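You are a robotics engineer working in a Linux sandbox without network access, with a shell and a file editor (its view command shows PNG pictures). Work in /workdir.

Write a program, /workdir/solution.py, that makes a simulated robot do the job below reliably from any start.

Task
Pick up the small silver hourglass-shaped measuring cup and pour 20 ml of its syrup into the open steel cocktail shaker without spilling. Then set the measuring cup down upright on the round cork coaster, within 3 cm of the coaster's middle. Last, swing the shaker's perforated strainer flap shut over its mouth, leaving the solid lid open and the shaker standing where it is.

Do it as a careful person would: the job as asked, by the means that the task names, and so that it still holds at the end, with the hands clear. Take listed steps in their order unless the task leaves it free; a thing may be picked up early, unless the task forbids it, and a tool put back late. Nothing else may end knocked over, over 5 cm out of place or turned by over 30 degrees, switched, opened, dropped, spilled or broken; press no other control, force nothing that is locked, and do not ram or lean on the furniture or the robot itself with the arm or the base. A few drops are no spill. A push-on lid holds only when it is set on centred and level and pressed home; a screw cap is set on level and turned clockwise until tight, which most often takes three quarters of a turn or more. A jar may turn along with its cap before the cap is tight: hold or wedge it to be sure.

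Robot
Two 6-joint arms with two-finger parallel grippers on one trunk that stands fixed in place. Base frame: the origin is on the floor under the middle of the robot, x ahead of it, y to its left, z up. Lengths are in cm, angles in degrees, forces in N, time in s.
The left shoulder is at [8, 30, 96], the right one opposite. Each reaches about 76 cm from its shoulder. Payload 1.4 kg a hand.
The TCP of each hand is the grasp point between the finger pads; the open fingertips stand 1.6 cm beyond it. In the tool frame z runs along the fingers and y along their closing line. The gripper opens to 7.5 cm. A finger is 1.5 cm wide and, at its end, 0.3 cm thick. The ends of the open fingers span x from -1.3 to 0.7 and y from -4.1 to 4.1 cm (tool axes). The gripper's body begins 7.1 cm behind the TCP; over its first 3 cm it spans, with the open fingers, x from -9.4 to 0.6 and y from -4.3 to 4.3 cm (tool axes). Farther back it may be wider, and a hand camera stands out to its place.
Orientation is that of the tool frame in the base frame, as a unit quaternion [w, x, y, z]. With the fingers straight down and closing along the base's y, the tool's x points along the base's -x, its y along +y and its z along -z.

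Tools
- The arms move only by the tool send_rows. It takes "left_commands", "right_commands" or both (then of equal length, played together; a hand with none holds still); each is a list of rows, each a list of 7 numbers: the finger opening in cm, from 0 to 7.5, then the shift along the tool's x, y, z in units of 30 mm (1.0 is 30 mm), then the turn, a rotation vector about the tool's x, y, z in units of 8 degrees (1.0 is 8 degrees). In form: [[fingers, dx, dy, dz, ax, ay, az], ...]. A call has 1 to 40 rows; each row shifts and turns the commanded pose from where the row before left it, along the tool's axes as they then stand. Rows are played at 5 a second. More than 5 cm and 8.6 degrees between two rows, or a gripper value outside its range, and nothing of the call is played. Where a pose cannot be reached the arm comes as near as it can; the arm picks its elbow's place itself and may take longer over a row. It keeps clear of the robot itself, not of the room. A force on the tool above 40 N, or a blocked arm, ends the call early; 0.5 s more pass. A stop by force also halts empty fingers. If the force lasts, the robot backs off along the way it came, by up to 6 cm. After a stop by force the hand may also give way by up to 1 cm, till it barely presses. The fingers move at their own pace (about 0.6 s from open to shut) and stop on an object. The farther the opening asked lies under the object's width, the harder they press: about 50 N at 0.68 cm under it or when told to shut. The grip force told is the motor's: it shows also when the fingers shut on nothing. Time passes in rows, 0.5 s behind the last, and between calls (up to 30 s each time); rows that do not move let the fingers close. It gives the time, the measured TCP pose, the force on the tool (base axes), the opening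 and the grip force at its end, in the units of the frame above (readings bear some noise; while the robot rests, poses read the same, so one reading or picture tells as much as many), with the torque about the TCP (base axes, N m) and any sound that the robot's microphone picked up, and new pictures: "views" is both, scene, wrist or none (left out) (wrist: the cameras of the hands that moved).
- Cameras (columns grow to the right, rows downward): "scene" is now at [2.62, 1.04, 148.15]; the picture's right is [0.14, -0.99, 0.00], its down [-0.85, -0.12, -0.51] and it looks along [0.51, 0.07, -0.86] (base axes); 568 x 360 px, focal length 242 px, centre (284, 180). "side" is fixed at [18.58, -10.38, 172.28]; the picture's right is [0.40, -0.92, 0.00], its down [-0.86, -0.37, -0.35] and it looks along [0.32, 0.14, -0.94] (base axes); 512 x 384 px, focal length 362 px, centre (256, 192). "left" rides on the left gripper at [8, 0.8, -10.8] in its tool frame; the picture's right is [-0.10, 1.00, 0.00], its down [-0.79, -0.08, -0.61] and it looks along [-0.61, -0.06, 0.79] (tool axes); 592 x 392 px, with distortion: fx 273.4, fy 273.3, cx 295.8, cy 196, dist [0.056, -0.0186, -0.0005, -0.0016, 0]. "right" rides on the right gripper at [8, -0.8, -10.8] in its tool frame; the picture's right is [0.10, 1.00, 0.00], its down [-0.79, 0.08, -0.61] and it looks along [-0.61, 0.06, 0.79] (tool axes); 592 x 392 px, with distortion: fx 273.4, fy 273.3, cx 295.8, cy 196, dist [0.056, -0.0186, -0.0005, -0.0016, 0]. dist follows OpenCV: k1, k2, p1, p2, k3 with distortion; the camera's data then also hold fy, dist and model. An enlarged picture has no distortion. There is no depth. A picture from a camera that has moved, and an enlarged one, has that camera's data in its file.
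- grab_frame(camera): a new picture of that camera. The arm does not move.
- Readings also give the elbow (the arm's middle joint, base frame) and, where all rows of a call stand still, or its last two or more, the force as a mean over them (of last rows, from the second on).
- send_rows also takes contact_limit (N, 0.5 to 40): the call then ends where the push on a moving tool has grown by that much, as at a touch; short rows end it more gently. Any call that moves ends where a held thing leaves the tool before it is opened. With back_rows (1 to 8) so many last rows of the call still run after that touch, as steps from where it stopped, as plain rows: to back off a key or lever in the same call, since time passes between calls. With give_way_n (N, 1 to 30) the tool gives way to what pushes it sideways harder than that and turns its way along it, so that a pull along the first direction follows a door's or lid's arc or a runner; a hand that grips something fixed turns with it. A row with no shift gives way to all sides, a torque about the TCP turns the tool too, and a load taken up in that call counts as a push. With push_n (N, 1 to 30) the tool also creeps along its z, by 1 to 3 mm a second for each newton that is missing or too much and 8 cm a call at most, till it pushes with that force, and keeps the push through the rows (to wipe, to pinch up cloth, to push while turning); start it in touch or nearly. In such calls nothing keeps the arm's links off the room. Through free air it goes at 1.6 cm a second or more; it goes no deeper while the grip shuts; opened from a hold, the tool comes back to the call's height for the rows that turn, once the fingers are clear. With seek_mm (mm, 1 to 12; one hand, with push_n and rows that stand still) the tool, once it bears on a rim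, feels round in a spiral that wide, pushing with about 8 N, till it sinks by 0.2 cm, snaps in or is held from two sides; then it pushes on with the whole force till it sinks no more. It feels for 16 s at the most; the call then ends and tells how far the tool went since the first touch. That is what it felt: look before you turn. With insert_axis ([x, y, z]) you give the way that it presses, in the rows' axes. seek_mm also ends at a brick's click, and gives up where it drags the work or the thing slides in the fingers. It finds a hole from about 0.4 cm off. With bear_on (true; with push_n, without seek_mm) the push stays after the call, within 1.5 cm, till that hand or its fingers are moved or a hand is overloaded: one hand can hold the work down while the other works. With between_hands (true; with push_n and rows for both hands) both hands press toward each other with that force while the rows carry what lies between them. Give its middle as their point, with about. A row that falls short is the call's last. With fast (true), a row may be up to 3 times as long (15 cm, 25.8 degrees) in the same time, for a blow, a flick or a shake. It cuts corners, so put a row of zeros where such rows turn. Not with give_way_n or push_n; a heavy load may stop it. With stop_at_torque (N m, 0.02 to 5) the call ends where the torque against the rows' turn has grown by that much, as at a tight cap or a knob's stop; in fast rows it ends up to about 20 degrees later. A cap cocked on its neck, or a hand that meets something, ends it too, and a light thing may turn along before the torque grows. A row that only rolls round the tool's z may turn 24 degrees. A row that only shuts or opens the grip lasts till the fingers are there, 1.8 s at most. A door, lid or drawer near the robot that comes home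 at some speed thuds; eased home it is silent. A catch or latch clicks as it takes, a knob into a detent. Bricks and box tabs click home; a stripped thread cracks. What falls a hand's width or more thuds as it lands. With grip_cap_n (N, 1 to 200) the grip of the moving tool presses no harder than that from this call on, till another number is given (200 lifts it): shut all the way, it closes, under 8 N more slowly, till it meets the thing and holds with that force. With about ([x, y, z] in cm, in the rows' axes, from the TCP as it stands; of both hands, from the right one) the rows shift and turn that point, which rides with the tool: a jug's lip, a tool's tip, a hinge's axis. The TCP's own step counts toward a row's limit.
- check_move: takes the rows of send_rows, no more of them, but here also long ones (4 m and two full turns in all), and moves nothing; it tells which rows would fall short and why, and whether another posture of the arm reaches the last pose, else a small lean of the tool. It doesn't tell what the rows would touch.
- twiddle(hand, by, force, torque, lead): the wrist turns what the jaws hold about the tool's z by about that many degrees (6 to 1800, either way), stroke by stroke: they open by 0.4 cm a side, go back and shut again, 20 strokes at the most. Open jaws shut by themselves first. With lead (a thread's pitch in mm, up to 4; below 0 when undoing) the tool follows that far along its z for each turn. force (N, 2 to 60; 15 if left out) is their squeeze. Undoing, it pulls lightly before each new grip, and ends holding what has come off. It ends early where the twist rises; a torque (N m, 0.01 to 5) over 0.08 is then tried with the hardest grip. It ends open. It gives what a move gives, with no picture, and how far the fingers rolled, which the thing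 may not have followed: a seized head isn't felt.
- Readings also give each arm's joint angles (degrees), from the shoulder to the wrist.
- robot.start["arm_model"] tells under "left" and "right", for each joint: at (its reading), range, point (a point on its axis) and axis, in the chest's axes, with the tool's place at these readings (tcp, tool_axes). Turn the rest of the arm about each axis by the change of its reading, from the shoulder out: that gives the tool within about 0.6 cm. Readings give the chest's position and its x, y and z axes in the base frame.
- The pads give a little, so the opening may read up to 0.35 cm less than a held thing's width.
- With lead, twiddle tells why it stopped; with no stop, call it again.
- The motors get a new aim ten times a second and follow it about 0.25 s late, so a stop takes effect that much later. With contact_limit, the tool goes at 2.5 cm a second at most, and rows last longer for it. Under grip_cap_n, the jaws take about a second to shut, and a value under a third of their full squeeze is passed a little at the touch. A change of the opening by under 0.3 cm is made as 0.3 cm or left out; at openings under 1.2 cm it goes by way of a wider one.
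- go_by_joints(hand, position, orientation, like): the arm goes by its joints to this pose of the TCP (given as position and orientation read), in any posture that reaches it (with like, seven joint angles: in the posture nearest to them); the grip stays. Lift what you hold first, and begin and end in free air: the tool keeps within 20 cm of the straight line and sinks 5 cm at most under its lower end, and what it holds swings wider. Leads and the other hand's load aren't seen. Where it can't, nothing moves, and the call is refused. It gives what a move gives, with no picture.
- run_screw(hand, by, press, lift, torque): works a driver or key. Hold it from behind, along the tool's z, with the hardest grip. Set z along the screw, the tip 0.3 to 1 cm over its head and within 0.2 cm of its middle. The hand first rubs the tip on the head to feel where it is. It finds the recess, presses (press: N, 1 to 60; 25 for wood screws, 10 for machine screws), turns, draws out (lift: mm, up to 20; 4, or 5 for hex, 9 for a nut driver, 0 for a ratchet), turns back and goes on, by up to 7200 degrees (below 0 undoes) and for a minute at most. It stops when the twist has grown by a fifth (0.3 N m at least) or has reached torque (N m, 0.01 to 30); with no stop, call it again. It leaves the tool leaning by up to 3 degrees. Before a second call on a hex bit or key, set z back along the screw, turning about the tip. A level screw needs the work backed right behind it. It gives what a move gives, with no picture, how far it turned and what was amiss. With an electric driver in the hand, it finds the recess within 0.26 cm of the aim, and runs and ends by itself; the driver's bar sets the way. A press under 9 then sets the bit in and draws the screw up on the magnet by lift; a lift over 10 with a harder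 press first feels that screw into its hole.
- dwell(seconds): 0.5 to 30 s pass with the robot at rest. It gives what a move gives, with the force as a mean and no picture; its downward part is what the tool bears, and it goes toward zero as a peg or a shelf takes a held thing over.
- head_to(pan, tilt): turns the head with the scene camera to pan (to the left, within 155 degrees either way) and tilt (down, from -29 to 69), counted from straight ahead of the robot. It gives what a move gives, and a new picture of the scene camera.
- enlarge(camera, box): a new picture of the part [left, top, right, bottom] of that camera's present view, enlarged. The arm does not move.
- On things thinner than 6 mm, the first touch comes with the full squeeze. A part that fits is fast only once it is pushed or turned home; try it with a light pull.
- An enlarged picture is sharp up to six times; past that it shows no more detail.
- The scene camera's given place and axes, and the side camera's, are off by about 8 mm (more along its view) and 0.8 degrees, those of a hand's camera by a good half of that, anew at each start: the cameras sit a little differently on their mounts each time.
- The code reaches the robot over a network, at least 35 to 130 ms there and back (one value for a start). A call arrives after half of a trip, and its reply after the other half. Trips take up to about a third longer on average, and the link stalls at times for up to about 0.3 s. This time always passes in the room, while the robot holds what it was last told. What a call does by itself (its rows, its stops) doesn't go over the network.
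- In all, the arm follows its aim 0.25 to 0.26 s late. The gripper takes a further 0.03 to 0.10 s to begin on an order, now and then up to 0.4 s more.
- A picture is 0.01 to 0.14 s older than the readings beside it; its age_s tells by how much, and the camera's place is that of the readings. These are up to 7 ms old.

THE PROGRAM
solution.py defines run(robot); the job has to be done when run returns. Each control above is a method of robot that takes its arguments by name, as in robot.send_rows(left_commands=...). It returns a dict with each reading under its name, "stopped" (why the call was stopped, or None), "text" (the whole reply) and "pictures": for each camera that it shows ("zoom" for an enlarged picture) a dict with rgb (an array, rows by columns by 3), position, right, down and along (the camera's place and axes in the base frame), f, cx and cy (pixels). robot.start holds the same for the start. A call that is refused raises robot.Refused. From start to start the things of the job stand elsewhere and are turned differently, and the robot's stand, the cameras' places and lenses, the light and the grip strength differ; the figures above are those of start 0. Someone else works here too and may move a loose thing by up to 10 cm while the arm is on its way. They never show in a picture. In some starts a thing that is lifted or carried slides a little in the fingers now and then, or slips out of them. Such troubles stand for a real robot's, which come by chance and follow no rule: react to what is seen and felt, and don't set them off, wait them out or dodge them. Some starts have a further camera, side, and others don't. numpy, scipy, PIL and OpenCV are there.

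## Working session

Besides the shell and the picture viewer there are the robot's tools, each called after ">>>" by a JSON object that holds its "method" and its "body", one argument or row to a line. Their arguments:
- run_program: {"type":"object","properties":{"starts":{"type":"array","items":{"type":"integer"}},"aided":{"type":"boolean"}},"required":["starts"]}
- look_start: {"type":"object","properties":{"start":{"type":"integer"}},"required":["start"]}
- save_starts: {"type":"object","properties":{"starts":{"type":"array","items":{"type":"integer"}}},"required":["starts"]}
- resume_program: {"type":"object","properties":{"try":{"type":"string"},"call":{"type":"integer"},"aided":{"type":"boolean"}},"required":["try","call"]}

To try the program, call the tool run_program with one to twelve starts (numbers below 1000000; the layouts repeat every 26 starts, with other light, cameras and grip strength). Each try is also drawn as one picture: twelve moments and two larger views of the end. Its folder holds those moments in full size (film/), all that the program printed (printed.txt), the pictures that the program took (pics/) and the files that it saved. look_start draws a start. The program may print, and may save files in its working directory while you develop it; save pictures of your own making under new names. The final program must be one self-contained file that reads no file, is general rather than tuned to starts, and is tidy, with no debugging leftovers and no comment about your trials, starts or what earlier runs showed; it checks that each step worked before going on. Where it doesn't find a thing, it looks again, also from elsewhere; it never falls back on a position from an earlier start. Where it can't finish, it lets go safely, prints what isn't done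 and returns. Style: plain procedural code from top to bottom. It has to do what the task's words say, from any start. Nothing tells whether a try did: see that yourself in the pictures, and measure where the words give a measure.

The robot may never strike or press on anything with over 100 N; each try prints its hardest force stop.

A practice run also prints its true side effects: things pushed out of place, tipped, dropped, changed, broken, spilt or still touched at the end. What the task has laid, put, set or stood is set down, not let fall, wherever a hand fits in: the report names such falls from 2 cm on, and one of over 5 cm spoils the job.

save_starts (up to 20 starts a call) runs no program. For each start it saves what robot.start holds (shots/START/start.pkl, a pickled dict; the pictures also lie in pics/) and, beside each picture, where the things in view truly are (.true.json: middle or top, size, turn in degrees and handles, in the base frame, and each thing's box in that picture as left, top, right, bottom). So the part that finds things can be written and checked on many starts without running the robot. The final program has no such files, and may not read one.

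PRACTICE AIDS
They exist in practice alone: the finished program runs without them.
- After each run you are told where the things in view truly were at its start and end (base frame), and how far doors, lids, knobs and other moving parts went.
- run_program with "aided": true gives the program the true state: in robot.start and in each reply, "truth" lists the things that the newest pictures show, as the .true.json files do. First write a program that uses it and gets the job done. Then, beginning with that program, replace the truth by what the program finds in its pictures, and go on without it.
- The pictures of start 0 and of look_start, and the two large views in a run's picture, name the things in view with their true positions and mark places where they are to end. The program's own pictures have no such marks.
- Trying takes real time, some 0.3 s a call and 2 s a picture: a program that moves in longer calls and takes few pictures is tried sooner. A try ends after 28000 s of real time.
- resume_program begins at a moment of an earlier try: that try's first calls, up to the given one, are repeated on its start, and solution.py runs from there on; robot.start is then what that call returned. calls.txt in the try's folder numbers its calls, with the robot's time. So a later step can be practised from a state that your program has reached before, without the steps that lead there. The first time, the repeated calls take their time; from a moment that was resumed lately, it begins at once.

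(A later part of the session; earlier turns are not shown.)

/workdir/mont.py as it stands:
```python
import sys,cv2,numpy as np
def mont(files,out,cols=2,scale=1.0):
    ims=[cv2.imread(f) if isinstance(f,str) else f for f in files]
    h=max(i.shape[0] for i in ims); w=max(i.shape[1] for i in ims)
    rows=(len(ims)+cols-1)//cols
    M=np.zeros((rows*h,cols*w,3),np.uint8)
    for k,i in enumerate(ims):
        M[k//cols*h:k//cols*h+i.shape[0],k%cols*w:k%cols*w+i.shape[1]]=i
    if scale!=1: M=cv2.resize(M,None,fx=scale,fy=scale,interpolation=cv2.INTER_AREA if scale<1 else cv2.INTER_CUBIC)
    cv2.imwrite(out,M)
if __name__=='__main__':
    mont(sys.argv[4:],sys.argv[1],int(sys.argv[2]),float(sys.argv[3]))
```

>>> {"method": "run_program", "body": {
  "starts": [3,6,8,11,15,19,21,24],
  "aided": true
}}

```text
start 3: the program ran to its end; ended at 376 s after 256 calls; force stops 0; side effects: none; picture: runs/024_start3/film.png
truly, at the start (base frame, cm): jigger middle [36.1, -0.4, 76.4], turned -168.0 degrees; left cocktail shaker middle [58.5, 4.3, 79.9], turned -135.0 degrees; coaster middle [59.1, -15.3, 72.3], turned 88.0 degrees; left cocktail shaker strainer middle [56.9, 0.6, 92.5], turned to 102.0 degrees (shut 0.0, open 104.0); shot glass middle [51.9, 23.6, 75.0], turned 45.0 degrees; glasswasher start button middle [50.9, -22.6, 64.1], slid to -0.0 (shut 0.0, open 0.2); left cocktail shaker lid middle [63.1, 6.0, 91.9], turned to 102.1 degrees (shut 0.0, open 104.0); glasswasher program dial middle [31.9, -4.9, 64.7], turned to 0.0 degrees (shut 0.0, open 240.0)
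truly, at the end (base frame, cm): jigger middle [59.7, -15.0, 77.0], turned -171.0 degrees; left cocktail shaker middle [58.5, 4.3, 79.9], turned -135.0 degrees; coaster middle [59.1, -15.3, 72.3], turned 88.0 degrees; left cocktail shaker strainer middle [57.4, 6.0, 87.5], turned to -0.0 degrees (shut 0.0, open 104.0); shot glass middle [51.9, 23.6, 75.0], turned 45.0 degrees; glasswasher start button middle [50.9, -22.6, 64.1], slid to -0.0 (shut 0.0, open 0.2); glasswasher program dial middle [31.9, -4.9, 64.7], turned to 0.0 degrees (shut 0.0, open 240.0); left cocktail shaker lid middle [63.2, 6.0, 91.8], turned to 103.0 degrees (shut 0.0, open 104.0)
truly, parts that move: left cocktail shaker strainer turns from 0 (shut) to 104 (open) degrees: 102 at the start, -0 to 102.1 on the way, -0 at the end; glasswasher start button slides from 0 (shut) to 2 (open) mm: -0 at the start, -0 to -0 on the way, -0 at the end; left cocktail shaker lid turns from 0 (shut) to 104 (open) degrees: 102.1 at the start, 102.1 to 103 on the way, 103 at the end; glasswasher program dial turns from 0 (shut) to 240 (open) degrees: 0 at the start, 0 to 0 on the way, 0 at the end; glasswasher door turns from 0 (shut) to 88 (open) degrees: -0 at the start, -0 to -0 on the way, -0 at the end; machine isolator switch turns from 0 (shut) to 90 (open) degrees: 90 at the start, 90 to 90 on the way, 90 at the end
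Done.
real 809 s

start 6: the program ran to its end; ended at 272 s after 203 calls; force stops 0; side effects: none; picture: runs/024_start6/film.png
truly, at the start (base frame, cm): jigger middle [45.7, 26.5, 76.4], turned -86.0 degrees; left cocktail shaker middle [65.1, -9.2, 79.9], turned -102.0 degrees; coaster middle [37.0, -3.8, 72.3], turned 27.0 degrees; left cocktail shaker strainer middle [65.8, -13.2, 92.5], turned to 102.0 degrees (shut 0.0, open 104.0); glasswasher program dial middle [29.1, 19.0, 64.7], turned to 0.0 degrees (shut 0.0, open 240.0); glasswasher start button middle [30.0, -7.0, 64.1], slid to -0.0 (shut 0.0, open 0.2); shot glass middle [70.3, 14.1, 75.0], turned 0.0 degrees; bottle cooler door middle [34.9, -51.6, 49.8], turned to 0.0 degrees (shut 0.0, open 112.0)
truly, at the end (base frame, cm): jigger middle [37.6, -3.5, 77.0], turned -88.0 degrees; left cocktail shaker middle [65.0, -9.2, 79.9], turned -102.0 degrees; coaster middle [37.0, -3.8, 72.3], turned 27.0 degrees; left cocktail shaker strainer middle [63.2, -8.4, 87.5], turned to -0.0 degrees (shut 0.0, open 104.0); glasswasher program dial middle [29.1, 19.0, 64.7], turned to 0.0 degrees (shut 0.0, open 240.0); glasswasher start button middle [30.0, -7.0, 64.1], slid to -0.0 (shut 0.0, open 0.2)
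truly, parts that move: left cocktail shaker strainer turns from 0 (shut) to 104 (open) degrees: 102 at the start, -0 to 102.1 on the way, -0 at the end; glasswasher program dial turns from 0 (shut) to 240 (open) degrees: 0 at the start, 0 to 0 on the way, 0 at the end; glasswasher start button slides from 0 (shut) to 2 (open) mm: -0 at the start, -0 to -0 on the way, -0 at the end; bottle cooler door turns from 0 (shut) to 112 (open) degrees: 0 at the start, 0 to 0 on the way, 0 at the end; glasswasher power button slides from 0 (shut) to 2 (open) mm: -0 at the start, -0 to -0 on the way, -0 at the end; glasswasher door turns from 0 (shut) to 88 (open) degrees: -0 at the start, -0 to -0 on the way, -0 at the end; left cocktail shaker lid turns from 0 (shut) to 104 (open) degrees: 102.1 at the start, 102.1 to 103 on the way, 103 at the end; machine isolator switch turns from 0 (shut) to 90 (open) degrees: 90 at the start, 90 to 90 on the way, 90 at the end
Done.
real 634 s

start 8: the program ran to its end; ended at 537 s after 386 calls; force stops 0; side effects: none; picture: runs/024_start8/film.png
truly, at the start (base frame, cm): jigger middle [35.1, 5.2, 76.4], turned -62.0 degrees; left cocktail shaker middle [70.6, 6.9, 79.9], turned 1.0 degrees; coaster middle [56.3, -13.7, 72.3], turned 112.0 degrees; left cocktail shaker strainer middle [74.3, 8.5, 92.5], turned to 102.0 degrees (shut 0.0, open 104.0); glasswasher start button middle [50.9, -29.7, 64.1], slid to -0.0 (shut 0.0, open 0.2); shot glass middle [64.6, 29.3, 75.0], turned 45.0 degrees; glasswasher program dial middle [31.9, -12.0, 64.7], turned to 0.0 degrees (shut 0.0, open 240.0); left cocktail shaker lid middle [66.1, 8.9, 91.9], turned to 102.1 degrees (shut 0.0, open 104.0)
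truly, at the end (base frame, cm): jigger middle [56.6, -13.9, 77.0], turned -25.0 degrees; left cocktail shaker middle [70.6, 6.9, 79.9], turned 2.0 degrees; coaster middle [56.3, -13.7, 72.3], turned 112.0 degrees; left cocktail shaker strainer middle [70.3, 4.9, 87.5], turned to -0.0 degrees (shut 0.0, open 104.0); glasswasher program dial middle [31.9, -12.0, 64.7], turned to 0.0 degrees (shut 0.0, open 240.0); glasswasher power button middle [25.4, -4.3, 64.1], slid to -0.0 (shut 0.0, open 0.2); shot glass middle [64.6, 29.3, 75.0], turned 45.0 degrees
truly, parts that move: left cocktail shaker strainer turns from 0 (shut) to 104 (open) degrees: 102 at the start, -0 to 102.2 on the way, -0 at the end; glasswasher start button slides from 0 (shut) to 2 (open) mm: -0 at the start, -0 to -0 on the way, -0 at the end; glasswasher program dial turns from 0 (shut) to 240 (open) degrees: 0 at the start, 0 to 0 on the way, 0 at the end; left cocktail shaker lid turns from 0 (shut) to 104 (open) degrees: 102.1 at the start, 102.1 to 104 on the way, 104 at the end; glasswasher door turns from 0 (shut) to 88 (open) degrees: -0 at the start, -0 to -0 on the way, -0 at the end; machine isolator switch turns from 0 (shut) to 90 (open) degrees: 90 at the start, 90 to 90 on the way, 90 at the end; glasswasher power button slides from 0 (shut) to 2 (open) mm: -0 at the start, -0 to -0 on the way, -0 at the end
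Trouble: the right arm didn't get through: it fell short
Trouble: the cup has gone from before the fingers
Trouble: the right arm didn't get through: it fell short
Trouble: the left arm didn't get through: it fell short
Trouble: the left arm didn't get through: it fell short
Trouble: the right arm didn't get through: stopped in row 6 (right hand): the arm was blocked; the commanded pose is now the measured one
Trouble: the right arm didn't get through: stopped in row 3 (right hand): the arm was blocked; the commanded pose is now the measured one
Trouble: the right arm didn't get through: stopped in row 3 (right hand): the arm was blocked; the commanded pose is now the measured one
Done.
real 1076 s

start 11: the program ran to its end; ended at 366 s after 266 calls; force stops 0; side effects: none; picture: runs/024_start11/film.png
truly, at the start (base frame, cm): jigger middle [46.3, 1.6, 76.4], turned -121.0 degrees; left cocktail shaker middle [66.8, 9.8, 79.9], turned 42.0 degrees; coaster middle [67.3, -7.9, 72.3], turned -127.0 degrees; left cocktail shaker strainer middle [68.5, 13.4, 92.5], turned to 102.0 degrees (shut 0.0, open 104.0); shot glass middle [61.8, 26.4, 75.0], turned 45.0 degrees; glasswasher start button middle [50.9, -29.7, 64.1], slid to -0.0 (shut 0.0, open 0.2); glasswasher program dial middle [31.9, -12.0, 64.7], turned to 0.0 degrees (shut 0.0, open 240.0); left cocktail shaker lid middle [62.1, 8.4, 91.9], turned to 102.1 degrees (shut 0.0, open 104.0)
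truly, at the end (base frame, cm): jigger middle [67.1, -8.5, 77.0], turned -107.0 degrees; left cocktail shaker middle [66.8, 9.8, 79.9], turned 42.0 degrees; coaster middle [67.3, -7.9, 72.3], turned -127.0 degrees; left cocktail shaker strainer middle [67.8, 8.1, 87.5], turned to -0.0 degrees (shut 0.0, open 104.0); glasswasher program dial middle [31.9, -12.0, 64.7], turned to 0.0 degrees (shut 0.0, open 240.0); glasswasher start button middle [50.9, -29.7, 64.1], slid to -0.0 (shut 0.0, open 0.2); shot glass middle [61.8, 26.4, 75.0], turned 45.0 degrees; left cocktail shaker lid middle [62.0, 8.4, 91.9], turned to 102.7 degrees (shut 0.0, open 104.0); glasswasher power button middle [25.4, -4.3, 64.1], slid to -0.0 (shut 0.0, open 0.2)
truly, parts that move: left cocktail shaker strainer turns from 0 (shut) to 104 (open) degrees: 102 at the start, -0 to 102.1 on the way, -0 at the end; glasswasher start button slides from 0 (shut) to 2 (open) mm: -0 at the start, -0 to -0 on the way, -0 at the end; glasswasher program dial turns from 0 (shut) to 240 (open) degrees: 0 at the start, 0 to 0 on the way, 0 at the end; left cocktail shaker lid turns from 0 (shut) to 104 (open) degrees: 102.1 at the start, 102.1 to 102.7 on the way, 102.7 at the end; glasswasher door turns from 0 (shut) to 88 (open) degrees: -0 at the start, -0 to -0 on the way, -0 at the end; machine isolator switch turns from 0 (shut) to 90 (open) degrees: 90 at the start, 90 to 90 on the way, 90 at the end; glasswasher power button slides from 0 (shut) to 2 (open) mm: -0 at the start, -0 to -0 on the way, -0 at the end
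Done.
real 723 s

start 15: the program ran to its end; ended at 322 s after 230 calls; force stops 0; side effects: none; picture: runs/024_start15/film.png
truly, at the start (base frame, cm): jigger middle [43.5, 9.8, 76.4], turned -70.0 degrees; left cocktail shaker middle [65.1, 13.5, 79.9], turned -18.0 degrees; coaster middle [66.9, -7.4, 72.3], turned 48.0 degrees; left cocktail shaker strainer middle [69.1, 13.8, 92.5], turned to 102.0 degrees (shut 0.0, open 104.0); shot glass middle [58.2, 22.8, 75.0], turned 45.0 degrees; left cocktail shaker lid middle [61.5, 16.9, 91.9], turned to 102.1 degrees (shut 0.0, open 104.0); glasswasher start button middle [54.4, -26.2, 64.1], slid to -0.0 (shut 0.0, open 0.2); glasswasher program dial middle [35.4, -8.4, 64.7], turned to 0.0 degrees (shut 0.0, open 240.0); glasswasher power button middle [29.0, -0.7, 64.1], slid to -0.0 (shut 0.0, open 0.2)
truly, at the end (base frame, cm): jigger middle [67.8, -7.3, 77.0], turned -69.0 degrees; left cocktail shaker middle [65.2, 13.5, 79.9], turned -20.0 degrees; coaster middle [66.9, -7.4, 72.3], turned 48.0 degrees; left cocktail shaker strainer middle [64.2, 11.8, 87.5], turned to -0.0 degrees (shut 0.0, open 104.0); left cocktail shaker lid middle [61.8, 17.0, 91.8], turned to 102.9 degrees (shut 0.0, open 104.0); shot glass middle [58.2, 22.8, 75.0], turned 45.0 degrees; glasswasher program dial middle [35.4, -8.4, 64.7], turned to 0.0 degrees (shut 0.0, open 240.0); glasswasher start button middle [54.4, -26.2, 64.1], slid to -0.0 (shut 0.0, open 0.2)
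truly, parts that move: left cocktail shaker strainer turns from 0 (shut) to 104 (open) degrees: 102 at the start, -0 to 102.1 on the way, -0 at the end; left cocktail shaker lid turns from 0 (shut) to 104 (open) degrees: 102.1 at the start, 102.1 to 102.9 on the way, 102.9 at the end; glasswasher start button slides from 0 (shut) to 2 (open) mm: -0 at the start, -0 to -0 on the way, -0 at the end; glasswasher program dial turns from 0 (shut) to 240 (open) degrees: 0 at the start, 0 to 0 on the way, 0 at the end; glasswasher power button slides from 0 (shut) to 2 (open) mm: -0 at the start, -0 to -0 on the way, -0 at the end; glasswasher door turns from 0 (shut) to 88 (open) degrees: -0 at the start, -0 to -0 on the way, -0 at the end; machine isolator switch turns from 0 (shut) to 90 (open) degrees: 90 at the start, 90 to 90 on the way, 90 at the end
Done.
real 655 s

start 19: the program ran to its end; ended at 278 s after 211 calls; force stops 0; side effects: none; picture: runs/024_start19/film.png
truly, at the start (base frame, cm): jigger middle [38.1, 12.4, 76.4], turned -77.0 degrees; left cocktail shaker middle [55.5, 14.3, 79.9], turned 65.0 degrees; coaster middle [58.5, -16.2, 72.3], turned 152.0 degrees; left cocktail shaker strainer middle [55.7, 18.3, 92.5], turned to 102.0 degrees (shut 0.0, open 104.0); left cocktail shaker lid middle [51.7, 11.1, 91.9], turned to 102.1 degrees (shut 0.0, open 104.0); shot glass middle [60.4, 24.9, 75.0], turned 45.0 degrees; glasswasher start button middle [50.9, -22.6, 64.1], slid to -0.0 (shut 0.0, open 0.2); glasswasher program dial middle [31.9, -4.9, 64.7], turned to 0.0 degrees (shut 0.0, open 240.0)
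truly, at the end (base frame, cm): jigger middle [59.4, -16.1, 77.0], turned -72.0 degrees; left cocktail shaker middle [55.6, 14.3, 79.9], turned 65.0 degrees; coaster middle [58.5, -16.2, 72.3], turned 152.0 degrees; left cocktail shaker strainer middle [57.1, 13.1, 87.5], turned to -0.0 degrees (shut 0.0, open 104.0); left cocktail shaker lid middle [51.7, 11.1, 91.9], turned to 102.6 degrees (shut 0.0, open 104.0); shot glass middle [60.4, 24.9, 75.0], turned 45.0 degrees; glasswasher start button middle [50.9, -22.6, 64.1], slid to -0.0 (shut 0.0, open 0.2); glasswasher program dial middle [31.9, -4.9, 64.7], turned to 0.0 degrees (shut 0.0, open 240.0)
truly, parts that move: left cocktail shaker strainer turns from 0 (shut) to 104 (open) degrees: 102 at the start, -0 to 102 on the way, -0 at the end; left cocktail shaker lid turns from 0 (shut) to 104 (open) degrees: 102.1 at the start, 102.1 to 102.6 on the way, 102.6 at the end; glasswasher start button slides from 0 (shut) to 2 (open) mm: -0 at the start, -0 to -0 on the way, -0 at the end; glasswasher program dial turns from 0 (shut) to 240 (open) degrees: 0 at the start, 0 to 0 on the way, 0 at the end; glasswasher door turns from 0 (shut) to 88 (open) degrees: -0 at the start, -0 to -0 on the way, -0 at the end; machine isolator switch turns from 0 (shut) to 90 (open) degrees: 90 at the start, 90 to 90 on the way, 90 at the end
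Done.
real 668 s

start 21: the program ran to its end; ended at 276 s after 183 calls; force stops 0; side effects: none; picture: runs/024_start21/film.png
truly, at the start (base frame, cm): jigger middle [32.4, 2.0, 76.4], turned -40.0 degrees; left cocktail shaker middle [46.6, 4.2, 79.9], turned -17.0 degrees; coaster middle [54.3, -23.1, 72.3], turned -46.0 degrees; left cocktail shaker strainer middle [50.6, 4.6, 92.5], turned to 102.0 degrees (shut 0.0, open 104.0); left cocktail shaker lid middle [43.0, 7.6, 91.9], turned to 102.1 degrees (shut 0.0, open 104.0); shot glass middle [54.1, 18.7, 75.0], turned 45.0 degrees; glasswasher start button middle [50.9, -29.7, 64.1], slid to -0.0 (shut 0.0, open 0.2); glasswasher program dial middle [31.9, -12.0, 64.7], turned to 0.0 degrees (shut 0.0, open 240.0)
truly, at the end (base frame, cm): jigger middle [54.9, -22.8, 77.0], turned 59.0 degrees; left cocktail shaker middle [46.4, 4.2, 79.9], turned -19.0 degrees; coaster middle [54.3, -23.1, 72.3], turned -46.0 degrees; left cocktail shaker strainer middle [45.4, 2.5, 87.5], turned to 0.2 degrees (shut 0.0, open 104.0); left cocktail shaker lid middle [42.9, 7.7, 91.8], turned to 103.3 degrees (shut 0.0, open 104.0); shot glass middle [54.1, 18.7, 75.0], turned 45.0 degrees; glasswasher program dial middle [31.9, -12.0, 64.7], turned to 0.0 degrees (shut 0.0, open 240.0); glasswasher start button middle [50.9, -29.7, 64.1], slid to -0.0 (shut 0.0, open 0.2); glasswasher power button middle [25.4, -4.3, 64.1], slid to -0.0 (shut 0.0, open 0.2)
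truly, parts that move: left cocktail shaker strainer turns from 0 (shut) to 104 (open) degrees: 102 at the start, -0 to 102.1 on the way, 0.2 at the end; left cocktail shaker lid turns from 0 (shut) to 104 (open) degrees: 102.1 at the start, 102.1 to 103.3 on the way, 103.3 at the end; glasswasher start button slides from 0 (shut) to 2 (open) mm: -0 at the start, -0 to -0 on the way, -0 at the end; glasswasher program dial turns from 0 (shut) to 240 (open) degrees: 0 at the start, 0 to 0 on the way, 0 at the end; glasswasher door turns from 0 (shut) to 88 (open) degrees: -0 at the start, -0 to -0 on the way, -0 at the end; machine isolator switch turns from 0 (shut) to 90 (open) degrees: 90 at the start, 90 to 90 on the way, 90 at the end; glasswasher power button slides from 0 (shut) to 2 (open) mm: -0 at the start, -0 to -0 on the way, -0 at the end
Done.
real 616 s

start 24: the program ran to its end; ended at 137 s after 113 calls; force stops 0; side effects: none; picture: runs/024_start24/film.png
truly, at the start (base frame, cm): jigger middle [40.4, -2.5, 76.4], turned 171.0 degrees; left cocktail shaker middle [71.6, -4.1, 79.9], turned -101.0 degrees; coaster middle [59.3, -17.2, 72.3], turned 89.0 degrees; left cocktail shaker strainer middle [72.4, -8.0, 92.5], turned to 102.0 degrees (shut 0.0, open 104.0); glasswasher start button middle [47.4, -40.3, 64.1], slid to -0.0 (shut 0.0, open 0.2); glasswasher program dial middle [28.3, -22.6, 64.7], turned to 0.0 degrees (shut 0.0, open 240.0); shot glass middle [59.0, 5.1, 75.0], turned 45.0 degrees
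truly, at the end (base frame, cm): jigger middle [42.7, 7.5, 76.4], turned -170.0 degrees; left cocktail shaker middle [72.2, -3.3, 79.9], turned -113.0 degrees; coaster middle [59.3, -17.2, 72.3], turned 89.0 degrees; left cocktail shaker strainer middle [72.1, -7.3, 92.5], turned to 102.0 degrees (shut 0.0, open 104.0); glasswasher program dial middle [28.3, -22.6, 64.7], turned to 0.0 degrees (shut 0.0, open 240.0); glasswasher start button middle [47.4, -40.3, 64.1], slid to -0.0 (shut 0.0, open 0.2)
truly, parts that move: left cocktail shaker strainer turns from 0 (shut) to 104 (open) degrees: 102 at the start, 102 to 102 on the way, 102 at the end; glasswasher start button slides from 0 (shut) to 2 (open) mm: -0 at the start, -0 to -0 on the way, -0 at the end; glasswasher program dial turns from 0 (shut) to 240 (open) degrees: 0 at the start, 0 to 0 on the way, 0 at the end; left cocktail shaker lid turns from 0 (shut) to 104 (open) degrees: 102.1 at the start, 102.1 to 104 on the way, 104 at the end; glasswasher door turns from 0 (shut) to 88 (open) degrees: -0 at the start, -0 to -0 on the way, -0 at the end; machine isolator switch turns from 0 (shut) to 90 (open) degrees: 90 at the start, 90 to 90 on the way, 90 at the end
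Trouble: the left arm didn't get through: it fell short
Trouble: the left arm didn't get through: it fell short
Trouble: the left arm didn't get through: it fell short
Trouble: the left arm didn't get through: it fell short
Trouble: the left hand has no clear way
Trouble: the left hand has no clear way
Trouble: the left hand has no clear way
Trouble: the left hand has no clear way
Trouble: the left hand has no clear way
Trouble: the left hand has no clear way
Trouble: the left hand has no clear way
Not done: pouring 20 ml, setting the cup on the coaster, shutting the strainer
real 410 s
```

```bash
cd /workdir; for s in 3 6 8 11 15 19 21 24; do echo == $s; grep " content\| tilt " runs/024_start$s/log.txt | cut -c1-90 | tr '\n' ';'; echo; done; grep -v "true cup\| survey " runs/024_start24/log.txt | tail -50 | cut -c1-230
```

```text
== 3
5 content 25.93 {};143 tilt 18.00 18.48;152 tilt 40 40.38;159 tilt 59.22 59.27;163 tilt 65.72 66.04;169 tilt 67.22 67.42;204 content 5.65 {'keep': np.float64(5.928642075526948), 'aim': np.float64(5.9286420755269;
== 6
5 content 25.18 {};60 tilt 18.00 17.91;66 tilt 40 39.80;72 tilt 60.66 60.91;76 tilt 67.16 67.05;82 tilt 68.66 68.45;122 content 5.12 {'keep': np.float64(5.179905484389842), 'aim': np.float64(5.1799054843898;
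== 8
5 content 24.93 {};60 tilt 18.00 17.22;70 tilt 40 39.55;76 tilt 61.13 60.54;81 tilt 67.63 67.37;86 tilt 69.13 68.48;124 content 4.27 {'keep': np.float64(4.929975656055902), 'aim': np.float64(4.9299756560559;
== 11
5 content 25.16 {};133 tilt 18.00 17.18;142 tilt 40 39.62;148 tilt 60.69 60.41;152 tilt 67.19 66.17;159 tilt 68.69 68.70;198 content 5.93 {'keep': np.float64(5.1629875517091435), 'aim': np.float64(5.162987551709;
== 15
5 content 25.04 {};68 tilt 18.00 17.27;77 tilt 40 39.67;85 tilt 60.92 60.98;90 tilt 67.42 67.59;96 tilt 68.92 68.79;135 content 4.09 {'keep': np.float64(5.040661851194212), 'aim': np.float64(5.0406618511942;
== 19
5 content 24.84 {};66 tilt 18.00 17.52;73 tilt 40 39.60;80 tilt 61.30 61.18;84 tilt 67.80 68.42;90 tilt 69.30 69.25;127 content 4.92 {'keep': np.float64(4.837348117345492), 'aim': np.float64(4.8373481173454;
== 21
5 content 24.77 {};67 tilt 18.00 17.52;73 tilt 40 39.33;81 tilt 61.43 60.75;87 tilt 67.93 67.87;92 tilt 69.43 69.33;130 content 5.58 {'keep': np.float64(4.765782016389149), 'aim': np.float64(4.7657820163891;
== 24
5 content 23.20 {};100 content 22.91 {'keep': np.float64(3.1985238366028383)};
82 rows l 2 [47.57  0.71 75.52] F [-1.4 -0.4  1.4] w 2.79 q [ 29.  52.   0. 123. -63.  69.  -5.] 
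83 rows l 2 [47.45  0.79 75.13] F [-2.   0.1  2.3] w 2.79 q [ 29.  53.   0. 123. -63.  69.  -5.] 
84 rows l 2 [47.49  0.7  74.93] F [-1.8  1.2  2. ] w 2.79 q [ 29.  53.   0. 123. -64.  69.  -5.] 
85 rows l 2 [47.48  0.75 74.63] F [-2.3  0.9  2.6] w 2.79 q [ 29.  54.   0. 123. -64.  69.  -5.] 
86 rows l 2 [47.5   0.7  74.35] F [-2.2  1.5  2.1] w 2.79 q [ 29.  54.   0. 122. -64.  69.  -5.] 
87 rows l 2 [47.63  0.67 74.23] F [-2.7  1.   2.7] w 2.75 q [ 29.  55.   0. 122. -65.  69.  -5.] 
88 rows l 2 [47.78  0.57 74.2 ] F [-2.7  0.2  3.6] w 2.75 q [ 29.  56.   0. 122. -66.  69.  -5.] 
89 rows l 2 [47.97  0.45 74.22] F [-1.6  0.9  3.7] w 2.75 q [ 29.  56.   0. 121. -67.  69.  -5.] 
89 pressed [1.64 1.63 1.62 1.58 1.38 0.99 0.79 0.49 0.21 0.09 0.06 0.08]
90 rows l 2 [47.96  0.44 74.25] F [ 1.1 -0.7 -0.8] w 2.75 q [ 29.  56.   0. 121. -67.  69.  -5.] 
92 rows l 4 [47.92  0.45 74.22] F [ 1.1 -1.  -0.4] w 7.48 q [ 29.  56.   0. 121. -67.  69.  -5.] 
95 rows l 15 [42.7   7.03 79.84] F [ 2.  -1.8 -3.5] w 7.48 q [ 23.  37.   0. 144. -67.  63.  -7.] 
95 route 0.77 3 [28. 34. 95.] z[ 0.17  0.   -0.98]
100 rows l 19 [27.8  33.66 94.  ] F [-2.5 -1.  -2.4] w 7.48 q [ -9. -11.   0. 122.  58.  88.  -9.] 
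100 level 7.54 1.47 0.68 lean [-0.37 -0.18] #14
100 level 7.64 1.47 0.70 lean [-0.18 -0.25] #15
100 level 7.68 1.47 0.72 lean [-0.03 -0.22] #16
100 content 22.91 {'keep': np.float64(3.1985238366028383)}
100 edge 0.57 [47.24  0.87 71.71]
100 carry left 0.26 2 2.20 -60 -60
100 route 1.00 1 [48.85  6.96 82.61] z[ 0.43 -0.75 -0.5 ]
109 rows l 16 [48.95  6.63 82.34] F [0.7 0.2 2.1] w 7.48 q [ 19.  34.   0. 120. -26.  56. -23.] 
109 sight cup [ 0.81 -4.13  3.07] 0.52 lean [-1.5   6.39] #17
119 rows l 10 [51.76 -0.05 82.98] F [-2.9  2.   1.6] w 7.48 q [ 25.  42.   0. 109. -33.  57. -14.] 
119 sight cup [ 0.9   0.73 -1.34] 0.54 lean [-2.92  7.43] #18
122 rows l 7 [54.78 -3.28 81.96] F [-2.8  2.8  2.4] w 7.48 q [ 27.  50.   0.  98. -33.  58. -13.] 
122 sight cup [ 0.7  -0.64 -1.42] 0.64 lean [-4.51  9.21] #19
124 rows l 9 [56.32 -4.77 80.05] F [-2.5  0.8  4.4] w 7.48 q [ 27.  58.   0.  94. -43.  58. -11.] 
126 rows l 4 [56.22 -4.82 79.87] F [-0.2 -0.9  6.8] w 7.48 q [ 27.  58.   0.  94. -42.  58. -11.] 
126 TROUBLE the left arm didn't get through: it fell short
129 rows l 14 [48.83  5.56 79.81] F [ 3.1 -1.5 -1.8] w 7.48 q [ 20.  39.   0. 119. -33.  54. -19.] 
129 TROUBLE the left arm didn't get through: it fell short
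129 route 0.77 1 [28. 34. 95.] z[ 0.17  0.   -0.98]
133 rows l 16 [28.18 34.19 94.81] F [ 0.  -0.7 -2.8] w 7.48 q [-10.  -9.   0. 119.  61.  88. -11.] 
137 rows l 20 [ 28.09  34.29 106.95] F [-2.9 -1.2 -2.9] w 7.48 q [-10.  -7.   0.  89.  87.  88. -11.]  left hand out of reach, approached as far as the arm can: row 8 (row 8: joint 4 at its end (1 is at the shoulder); short by 1.2
137 TROUBLE the left arm didn't get through: it fell short
137 route -0.65 4 [28. 34. 95.] z[ 0.17  0.   -0.98]
137 TROUBLE the left hand has no clear way
137 route -0.65 4 [28. 34. 95.] z[ 0.17  0.   -0.98]
137 TROUBLE the left hand has no clear way
137 route -0.65 4 [28. 34. 95.] z[ 0.17  0.   -0.98]
137 TROUBLE the left hand has no clear way
137 route -0.65 4 [28. 34. 95.] z[ 0.17  0.   -0.98]
137 TROUBLE the left hand has no clear way
137 route -0.65 4 [28. 34. 95.] z[ 0.17  0.   -0.98]
137 TROUBLE the left hand has no clear way
137 route -0.65 4 [28. 34. 95.] z[ 0.17  0.   -0.98]
137 TROUBLE the left hand has no clear way
137 route -0.65 4 [28. 34. 95.] z[ 0.17  0.   -0.98]
137 TROUBLE the left hand has no clear way
```

View /workdir/runs/024_start24/film.png

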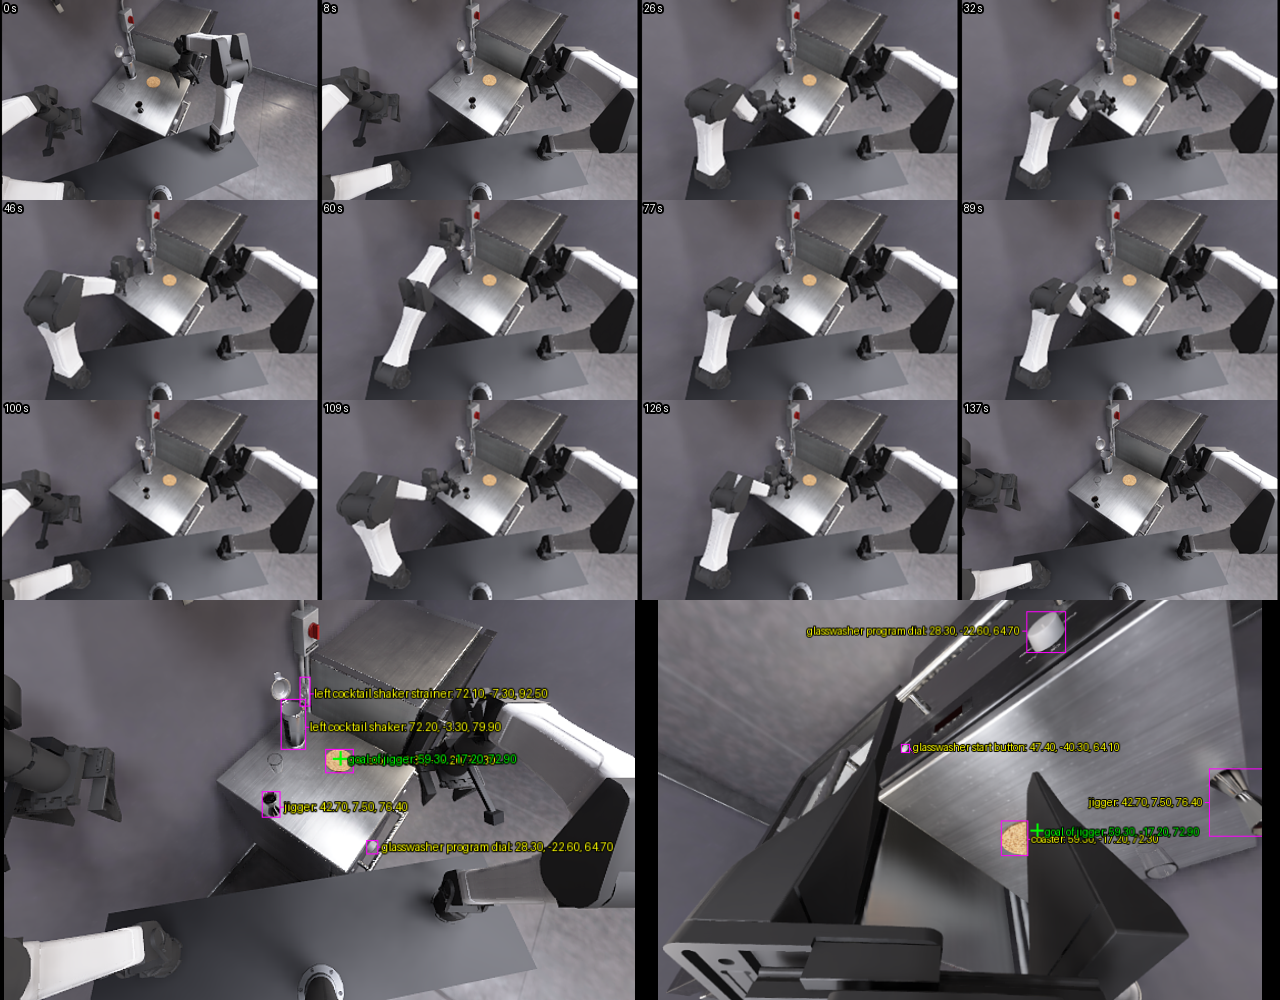

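```bash
cd /workdir && grep -v "true cup" runs/024_start24/log.txt | head -78 | cut -c1-200
```

```text
2 rows l 6 [28.11 33.96 94.6 ] F [-1.6 -0.2 -3.4] w 7.51 q [ -9.  -9.   0. 120.  60.  89.  -9.] 
5 rows r 8 [ 28.2  -34.04  94.82] F [3.2 0.4 1.3] w 7.51 q [-10. -10.   0. 120.  60.  88.  -9.] 
5 survey shaker [63.67 -3.45 87.8 ] 0.38
5 survey coaster [ 54.3  -15.62  72.6 ] 0.55
5 survey cup [36.98 -2.14 72.  ] 0.69
5 survey glass [53.98  4.93 72.  ] 0.42
5 survey glass [38.15 -1.83 72.  ] 0.26
5 survey glass [ 29.64 -25.62  72.  ] 0.47
5 survey glass [ 32.19 -28.65  72.  ] 0.44
5 level 8.36 0.98 0.53 lean [-0.24  0.09] #1
5 level 7.64 0.69 0.68 lean [-0.04 -0.24] #2
5 level 7.67 0.69 0.71 lean [ 0.05 -0.27] #3
5 content 23.20 {}
5 waist left 0.24 -70
5 route 0.29 3 [33.98  6.13 79.5 ] z[ 0.32 -0.88 -0.34]
17 rows l 24 [34.05  6.16 79.7 ] F [-0.7  0.   3.9] w 7.51 q [ 25.  33.   0. 155. -71.  48. -19.] 
17 survey shaker [63.67 -3.45 87.8 ] 0.38
17 survey cup [36.98 -2.14 72.  ] 0.69
17 survey coaster [ 54.3  -15.63  72.6 ] 0.55
17 sight cup [ 2.82 -0.36 -0.34] 0.68 lean [ 3.26 -1.07] #4
26 rows l 9 [38.81  1.47 77.69] F [-1.6  1.3  2.2] w 7.51 q [ 28.  42.   0. 138. -61.  50. -17.] 
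27 rows l 2 [38.76  1.52 77.37] F [-0.2  1.1  3.4] w 7.51 q [ 28.  42.   0. 137. -60.  50. -17.] 
27 sight cup [ 0.06 -0.05  0.24] 0.79 lean [3.08 0.65] #5
30 rows l 7 [40.31 -2.62 77.12] F [-1.6  1.7  3.3] w 7.51 q [ 32.  47.   0. 129. -60.  53. -13.] 
30 sight cup [-0.01  0.15  0.02] 0.70 lean [3.08 0.31] #6
32 rows l 7 [39.98 -2.47 74.33] F [-1.   1.6  3.1] w 7.51 q [ 32.  52.   0. 128. -63.  53. -13.] 
36 rows l 8 [40.06 -2.5  74.32] F [-0.5  1.4  2.2] w 2.79 q [ 32.  52.   0. 127. -63.  53. -13.] 
38 rows l 6 [39.75 -2.26 75.43] F [ 0.7  0.2 -4.2] w 2.79 q [ 32.  49.   0. 129. -60.  53. -13.] 
39 rows l 3 [39.95 -2.41 76.12] F [ 0.8  0.  -3.8] w 2.79 q [ 32.  48.   0. 129. -59.  53. -13.] 
40 rows l 2 [40.16 -2.47 76.42] F [ 1.2  0.5 -4. ] w 2.79 q [ 32.  47.   0. 129. -59.  53. -13.] 
40 grip [2.36 0.07 0.67] z[-0.93 -0.01 -0.36] 0.66 lean [2.63 1.11] #7
40 route 0.63 3 [58.81  8.89 89.41] z[ 0.92 -0.15 -0.36]
46 rows l 20 [58.17  8.94 89.24] F [-3.7  0.8  0.4] w 2.79 q [ 26.  33.   0. 109. -29. 105.   7.] 
46 grip [ 2.38 -0.01  0.62] z[-0.93  0.   -0.36] 0.73 lean [0.93 0.46] #8
46 survey shaker [66.56 -3.71 87.72] 0.36
46 survey coaster [ 57.17 -15.88  72.52] 0.58
46 sight shaker [3.82 0.53 0.03] 0.45 lean [0.32 3.73] #9
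46 pour -0.00 [-27.27 -90.    16.    15.    14.    13.    12.    12.    13.  ]
46 route 0.19 3 [70.2   0.79 97.16] z[ 0.83 -0.45 -0.34]
54 rows l 17 [69.86  0.93 96.84] F [-9.1  3.6 -2.7] w 2.79 q [23. 56.  0. 50.  4. 85.  2.] 
54 grip [2.37 0.04 0.63] z[-0.93 -0.   -0.36] 0.71 lean [0.86 3.22] #10
57 rows l 8 [72.63  1.71 97.22] F [-8.2  4.2 -1.2] w 2.79 q [ 24.  65.   0.  33.  11.  92. -14.] 
57 survey shaker [70.67 -2.62 87.76] 0.39
57 grip [2.37 0.   0.65] z[-0.93  0.   -0.36] 0.70 lean [ -7.25 -11.61] #11
57 sight shaker [ 2.39 -1.29 -0.25] 0.27 lean [-0.09  5.38] #12
60 rows l 6 [73.49  1.33 97.03] F [-3.   2.5  1.6] w 2.79 q [ 24.  75.   0.  16.  18.  92. -14.]  left hand out of reach, approached as far as the arm can: row 3 (row 3: the arm is stretched; short by
61 rows l 3 [73.49  1.37 97.08] F [-1.4  0.6  0.7] w 2.79 q [ 24.  75.   0.  15.  19.  92. -14.]  left hand out of reach, approached as far as the arm can: row 1 (row 1: the arm is stretched; short by
62 rows l 3 [73.53  1.3  97.08] F [-0.5  1.2  1.1] w 2.79 q [ 24.  75.   0.  15.  19.  92. -14.]  left hand out of reach, approached as far as the arm can: row 1 (row 1: the arm is stretched; short by
62 TROUBLE the left arm didn't get through: it fell short
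64 rows l 9 [70.15  0.51 94.9 ] F [ 7.7 -4.  -1.2] w 2.79 q [24. 60.  0. 48.  4. 85.  2.] 
64 survey shaker [73.63 -3.3  87.51] 0.38
64 survey coaster [ 63.38 -16.63  72.31] 0.57
64 edge 1.20 [47.24  0.87 71.71]
64 route 0.46 3 [47.85  0.9  81.14] z[ 0.58 -0.72 -0.37]
72 rows l 20 [47.97  0.91 80.46] F [0.1 0.3 0.6] w 2.79 q [ 29.  41.   0. 124. -51.  70.  -5.] 
72 grip [2.35 0.04 0.68] z[-0.94 -0.   -0.35] 0.76 lean [3.54 0.48] #13
72 survey shaker [73.65 -3.09 87.51] 0.38
72 survey coaster [ 63.38 -16.64  72.31] 0.54
72 survey coaster [66.81 -2.02 72.31] 0.20
75 rows l 8 [47.53  0.98 75.08] F [-1.1  1.2  2.3] w 2.79 q [ 29.  52.   0. 123. -61.  70.  -5.] 
76 rows l 3 [47.57  0.66 75.44] F [ 2.8 -0.7 -3.6] w 2.79 q [ 29.  52.   0. 123. -62.  70.  -5.] 
77 rows l 2 [47.32  0.86 75.29] F [ 2.7 -1.6 -3.1] w 2.79 q [ 29.  52.   0. 124. -62.  69.  -5.] 
78 rows l 3 [47.46  0.75 75.78] F [ 1.1 -1.3 -3.8] w 2.79 q [ 29.  51.   0. 123. -62.  69.  -5.] 
80 rows l 2 [47.44  0.74 75.77] F [-0.1  0.6 -1.5] w 2.79 q [ 29.  51.   0. 123. -62.  69.  -5.] 
80 rows l 2 [47.43  0.72 75.76] F [-0.8  0.9 -1.5] w 2.79 q [ 29.  51.   0. 123. -62.  69.  -5.] 
81 rows l 2 [47.61  0.67 75.72] F [-1.3  0.6  2.2] w 2.79 q [ 29.  52.   0. 123. -62.  69.  -5.] 
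82 rows l 2 [47.57  0.71 75.52] F [-1.4 -0.4  1.4] w 2.79 q [ 29.  52.   0. 123. -63.  69.  -5.] 
83 rows l 2 [47.45  0.79 75.13] F [-2.   0.1  2.3] w 2.79 q [ 29.  53.   0. 123. -63.  69.  -5.] 
84 rows l 2 [47.49  0.7  74.93] F [-1.8  1.2  2. ] w 2.79 q [ 29.  53.   0. 123. -64.  69.  -5.] 
85 rows l 2 [47.48  0.75 74.63] F [-2.3  0.9  2.6] w 2.79 q [ 29.  54.   0. 123. -64.  69.  -5.] 
86 rows l 2 [47.5   0.7  74.35] F [-2.2  1.5  2.1] w 2.79 q [ 29.  54.   0. 122. -64.  69.  -5.] 
87 rows l 2 [47.63  0.67 74.23] F [-2.7  1.   2.7] w 2.75 q [ 29.  55.   0. 122. -65.  69.  -5.] 
88 rows l 2 [47.78  0.57 74.2 ] F [-2.7  0.2  3.6] w 2.75 q [ 29.  56.   0. 122. -66.  69.  -5.] 
89 rows l 2 [47.97  0.45 74.22] F [-1.6  0.9  3.7] w 2.75 q [ 29.  56.   0. 121. -67.  69.  -5.] 
89 pressed [1.64 1.63 1.62 1.58 1.38 0.99 0.79 0.49 0.21 0.09 0.06 0.08]
90 rows l 2 [47.96  0.44 74.25] F [ 1.1 -0.7 -0.8] w 2.75 q [ 29.  56.   0. 121. -67.  69.  -5.] 
92 rows l 4 [47.92  0.45 74.22] F [ 1.1 -1.  -0.4] w 7.48 q [ 29.  56.   0. 121. -67.  69.  -5.] 
95 rows l 15 [42.7   7.03 79.84] F [ 2.  -1.8 -3.5] w 7.48 q [ 23.  37.   0. 144. -67.  63.  -7.] 
```

```bash
cd /workdir && ls runs/024_start24/pics | head -20; python3 mont.py v/a.png 2 1 runs/024_start24/fit09* runs/024_start24/fit12* $(ls runs/024_start24/pics/*png | sed -n '2,3p')
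```

```text
000_left.json
000_left.png
000_right.json
000_right.png
000_scene.json
000_scene.png
000_side.json
000_side.png
003_scene.json
003_scene.png
004_scene.json
004_scene.png
005_zoom.json
005_zoom.png
006_zoom.json
006_zoom.png
007_zoom.json
007_zoom.png
008_zoom.json
008_zoom.png
```

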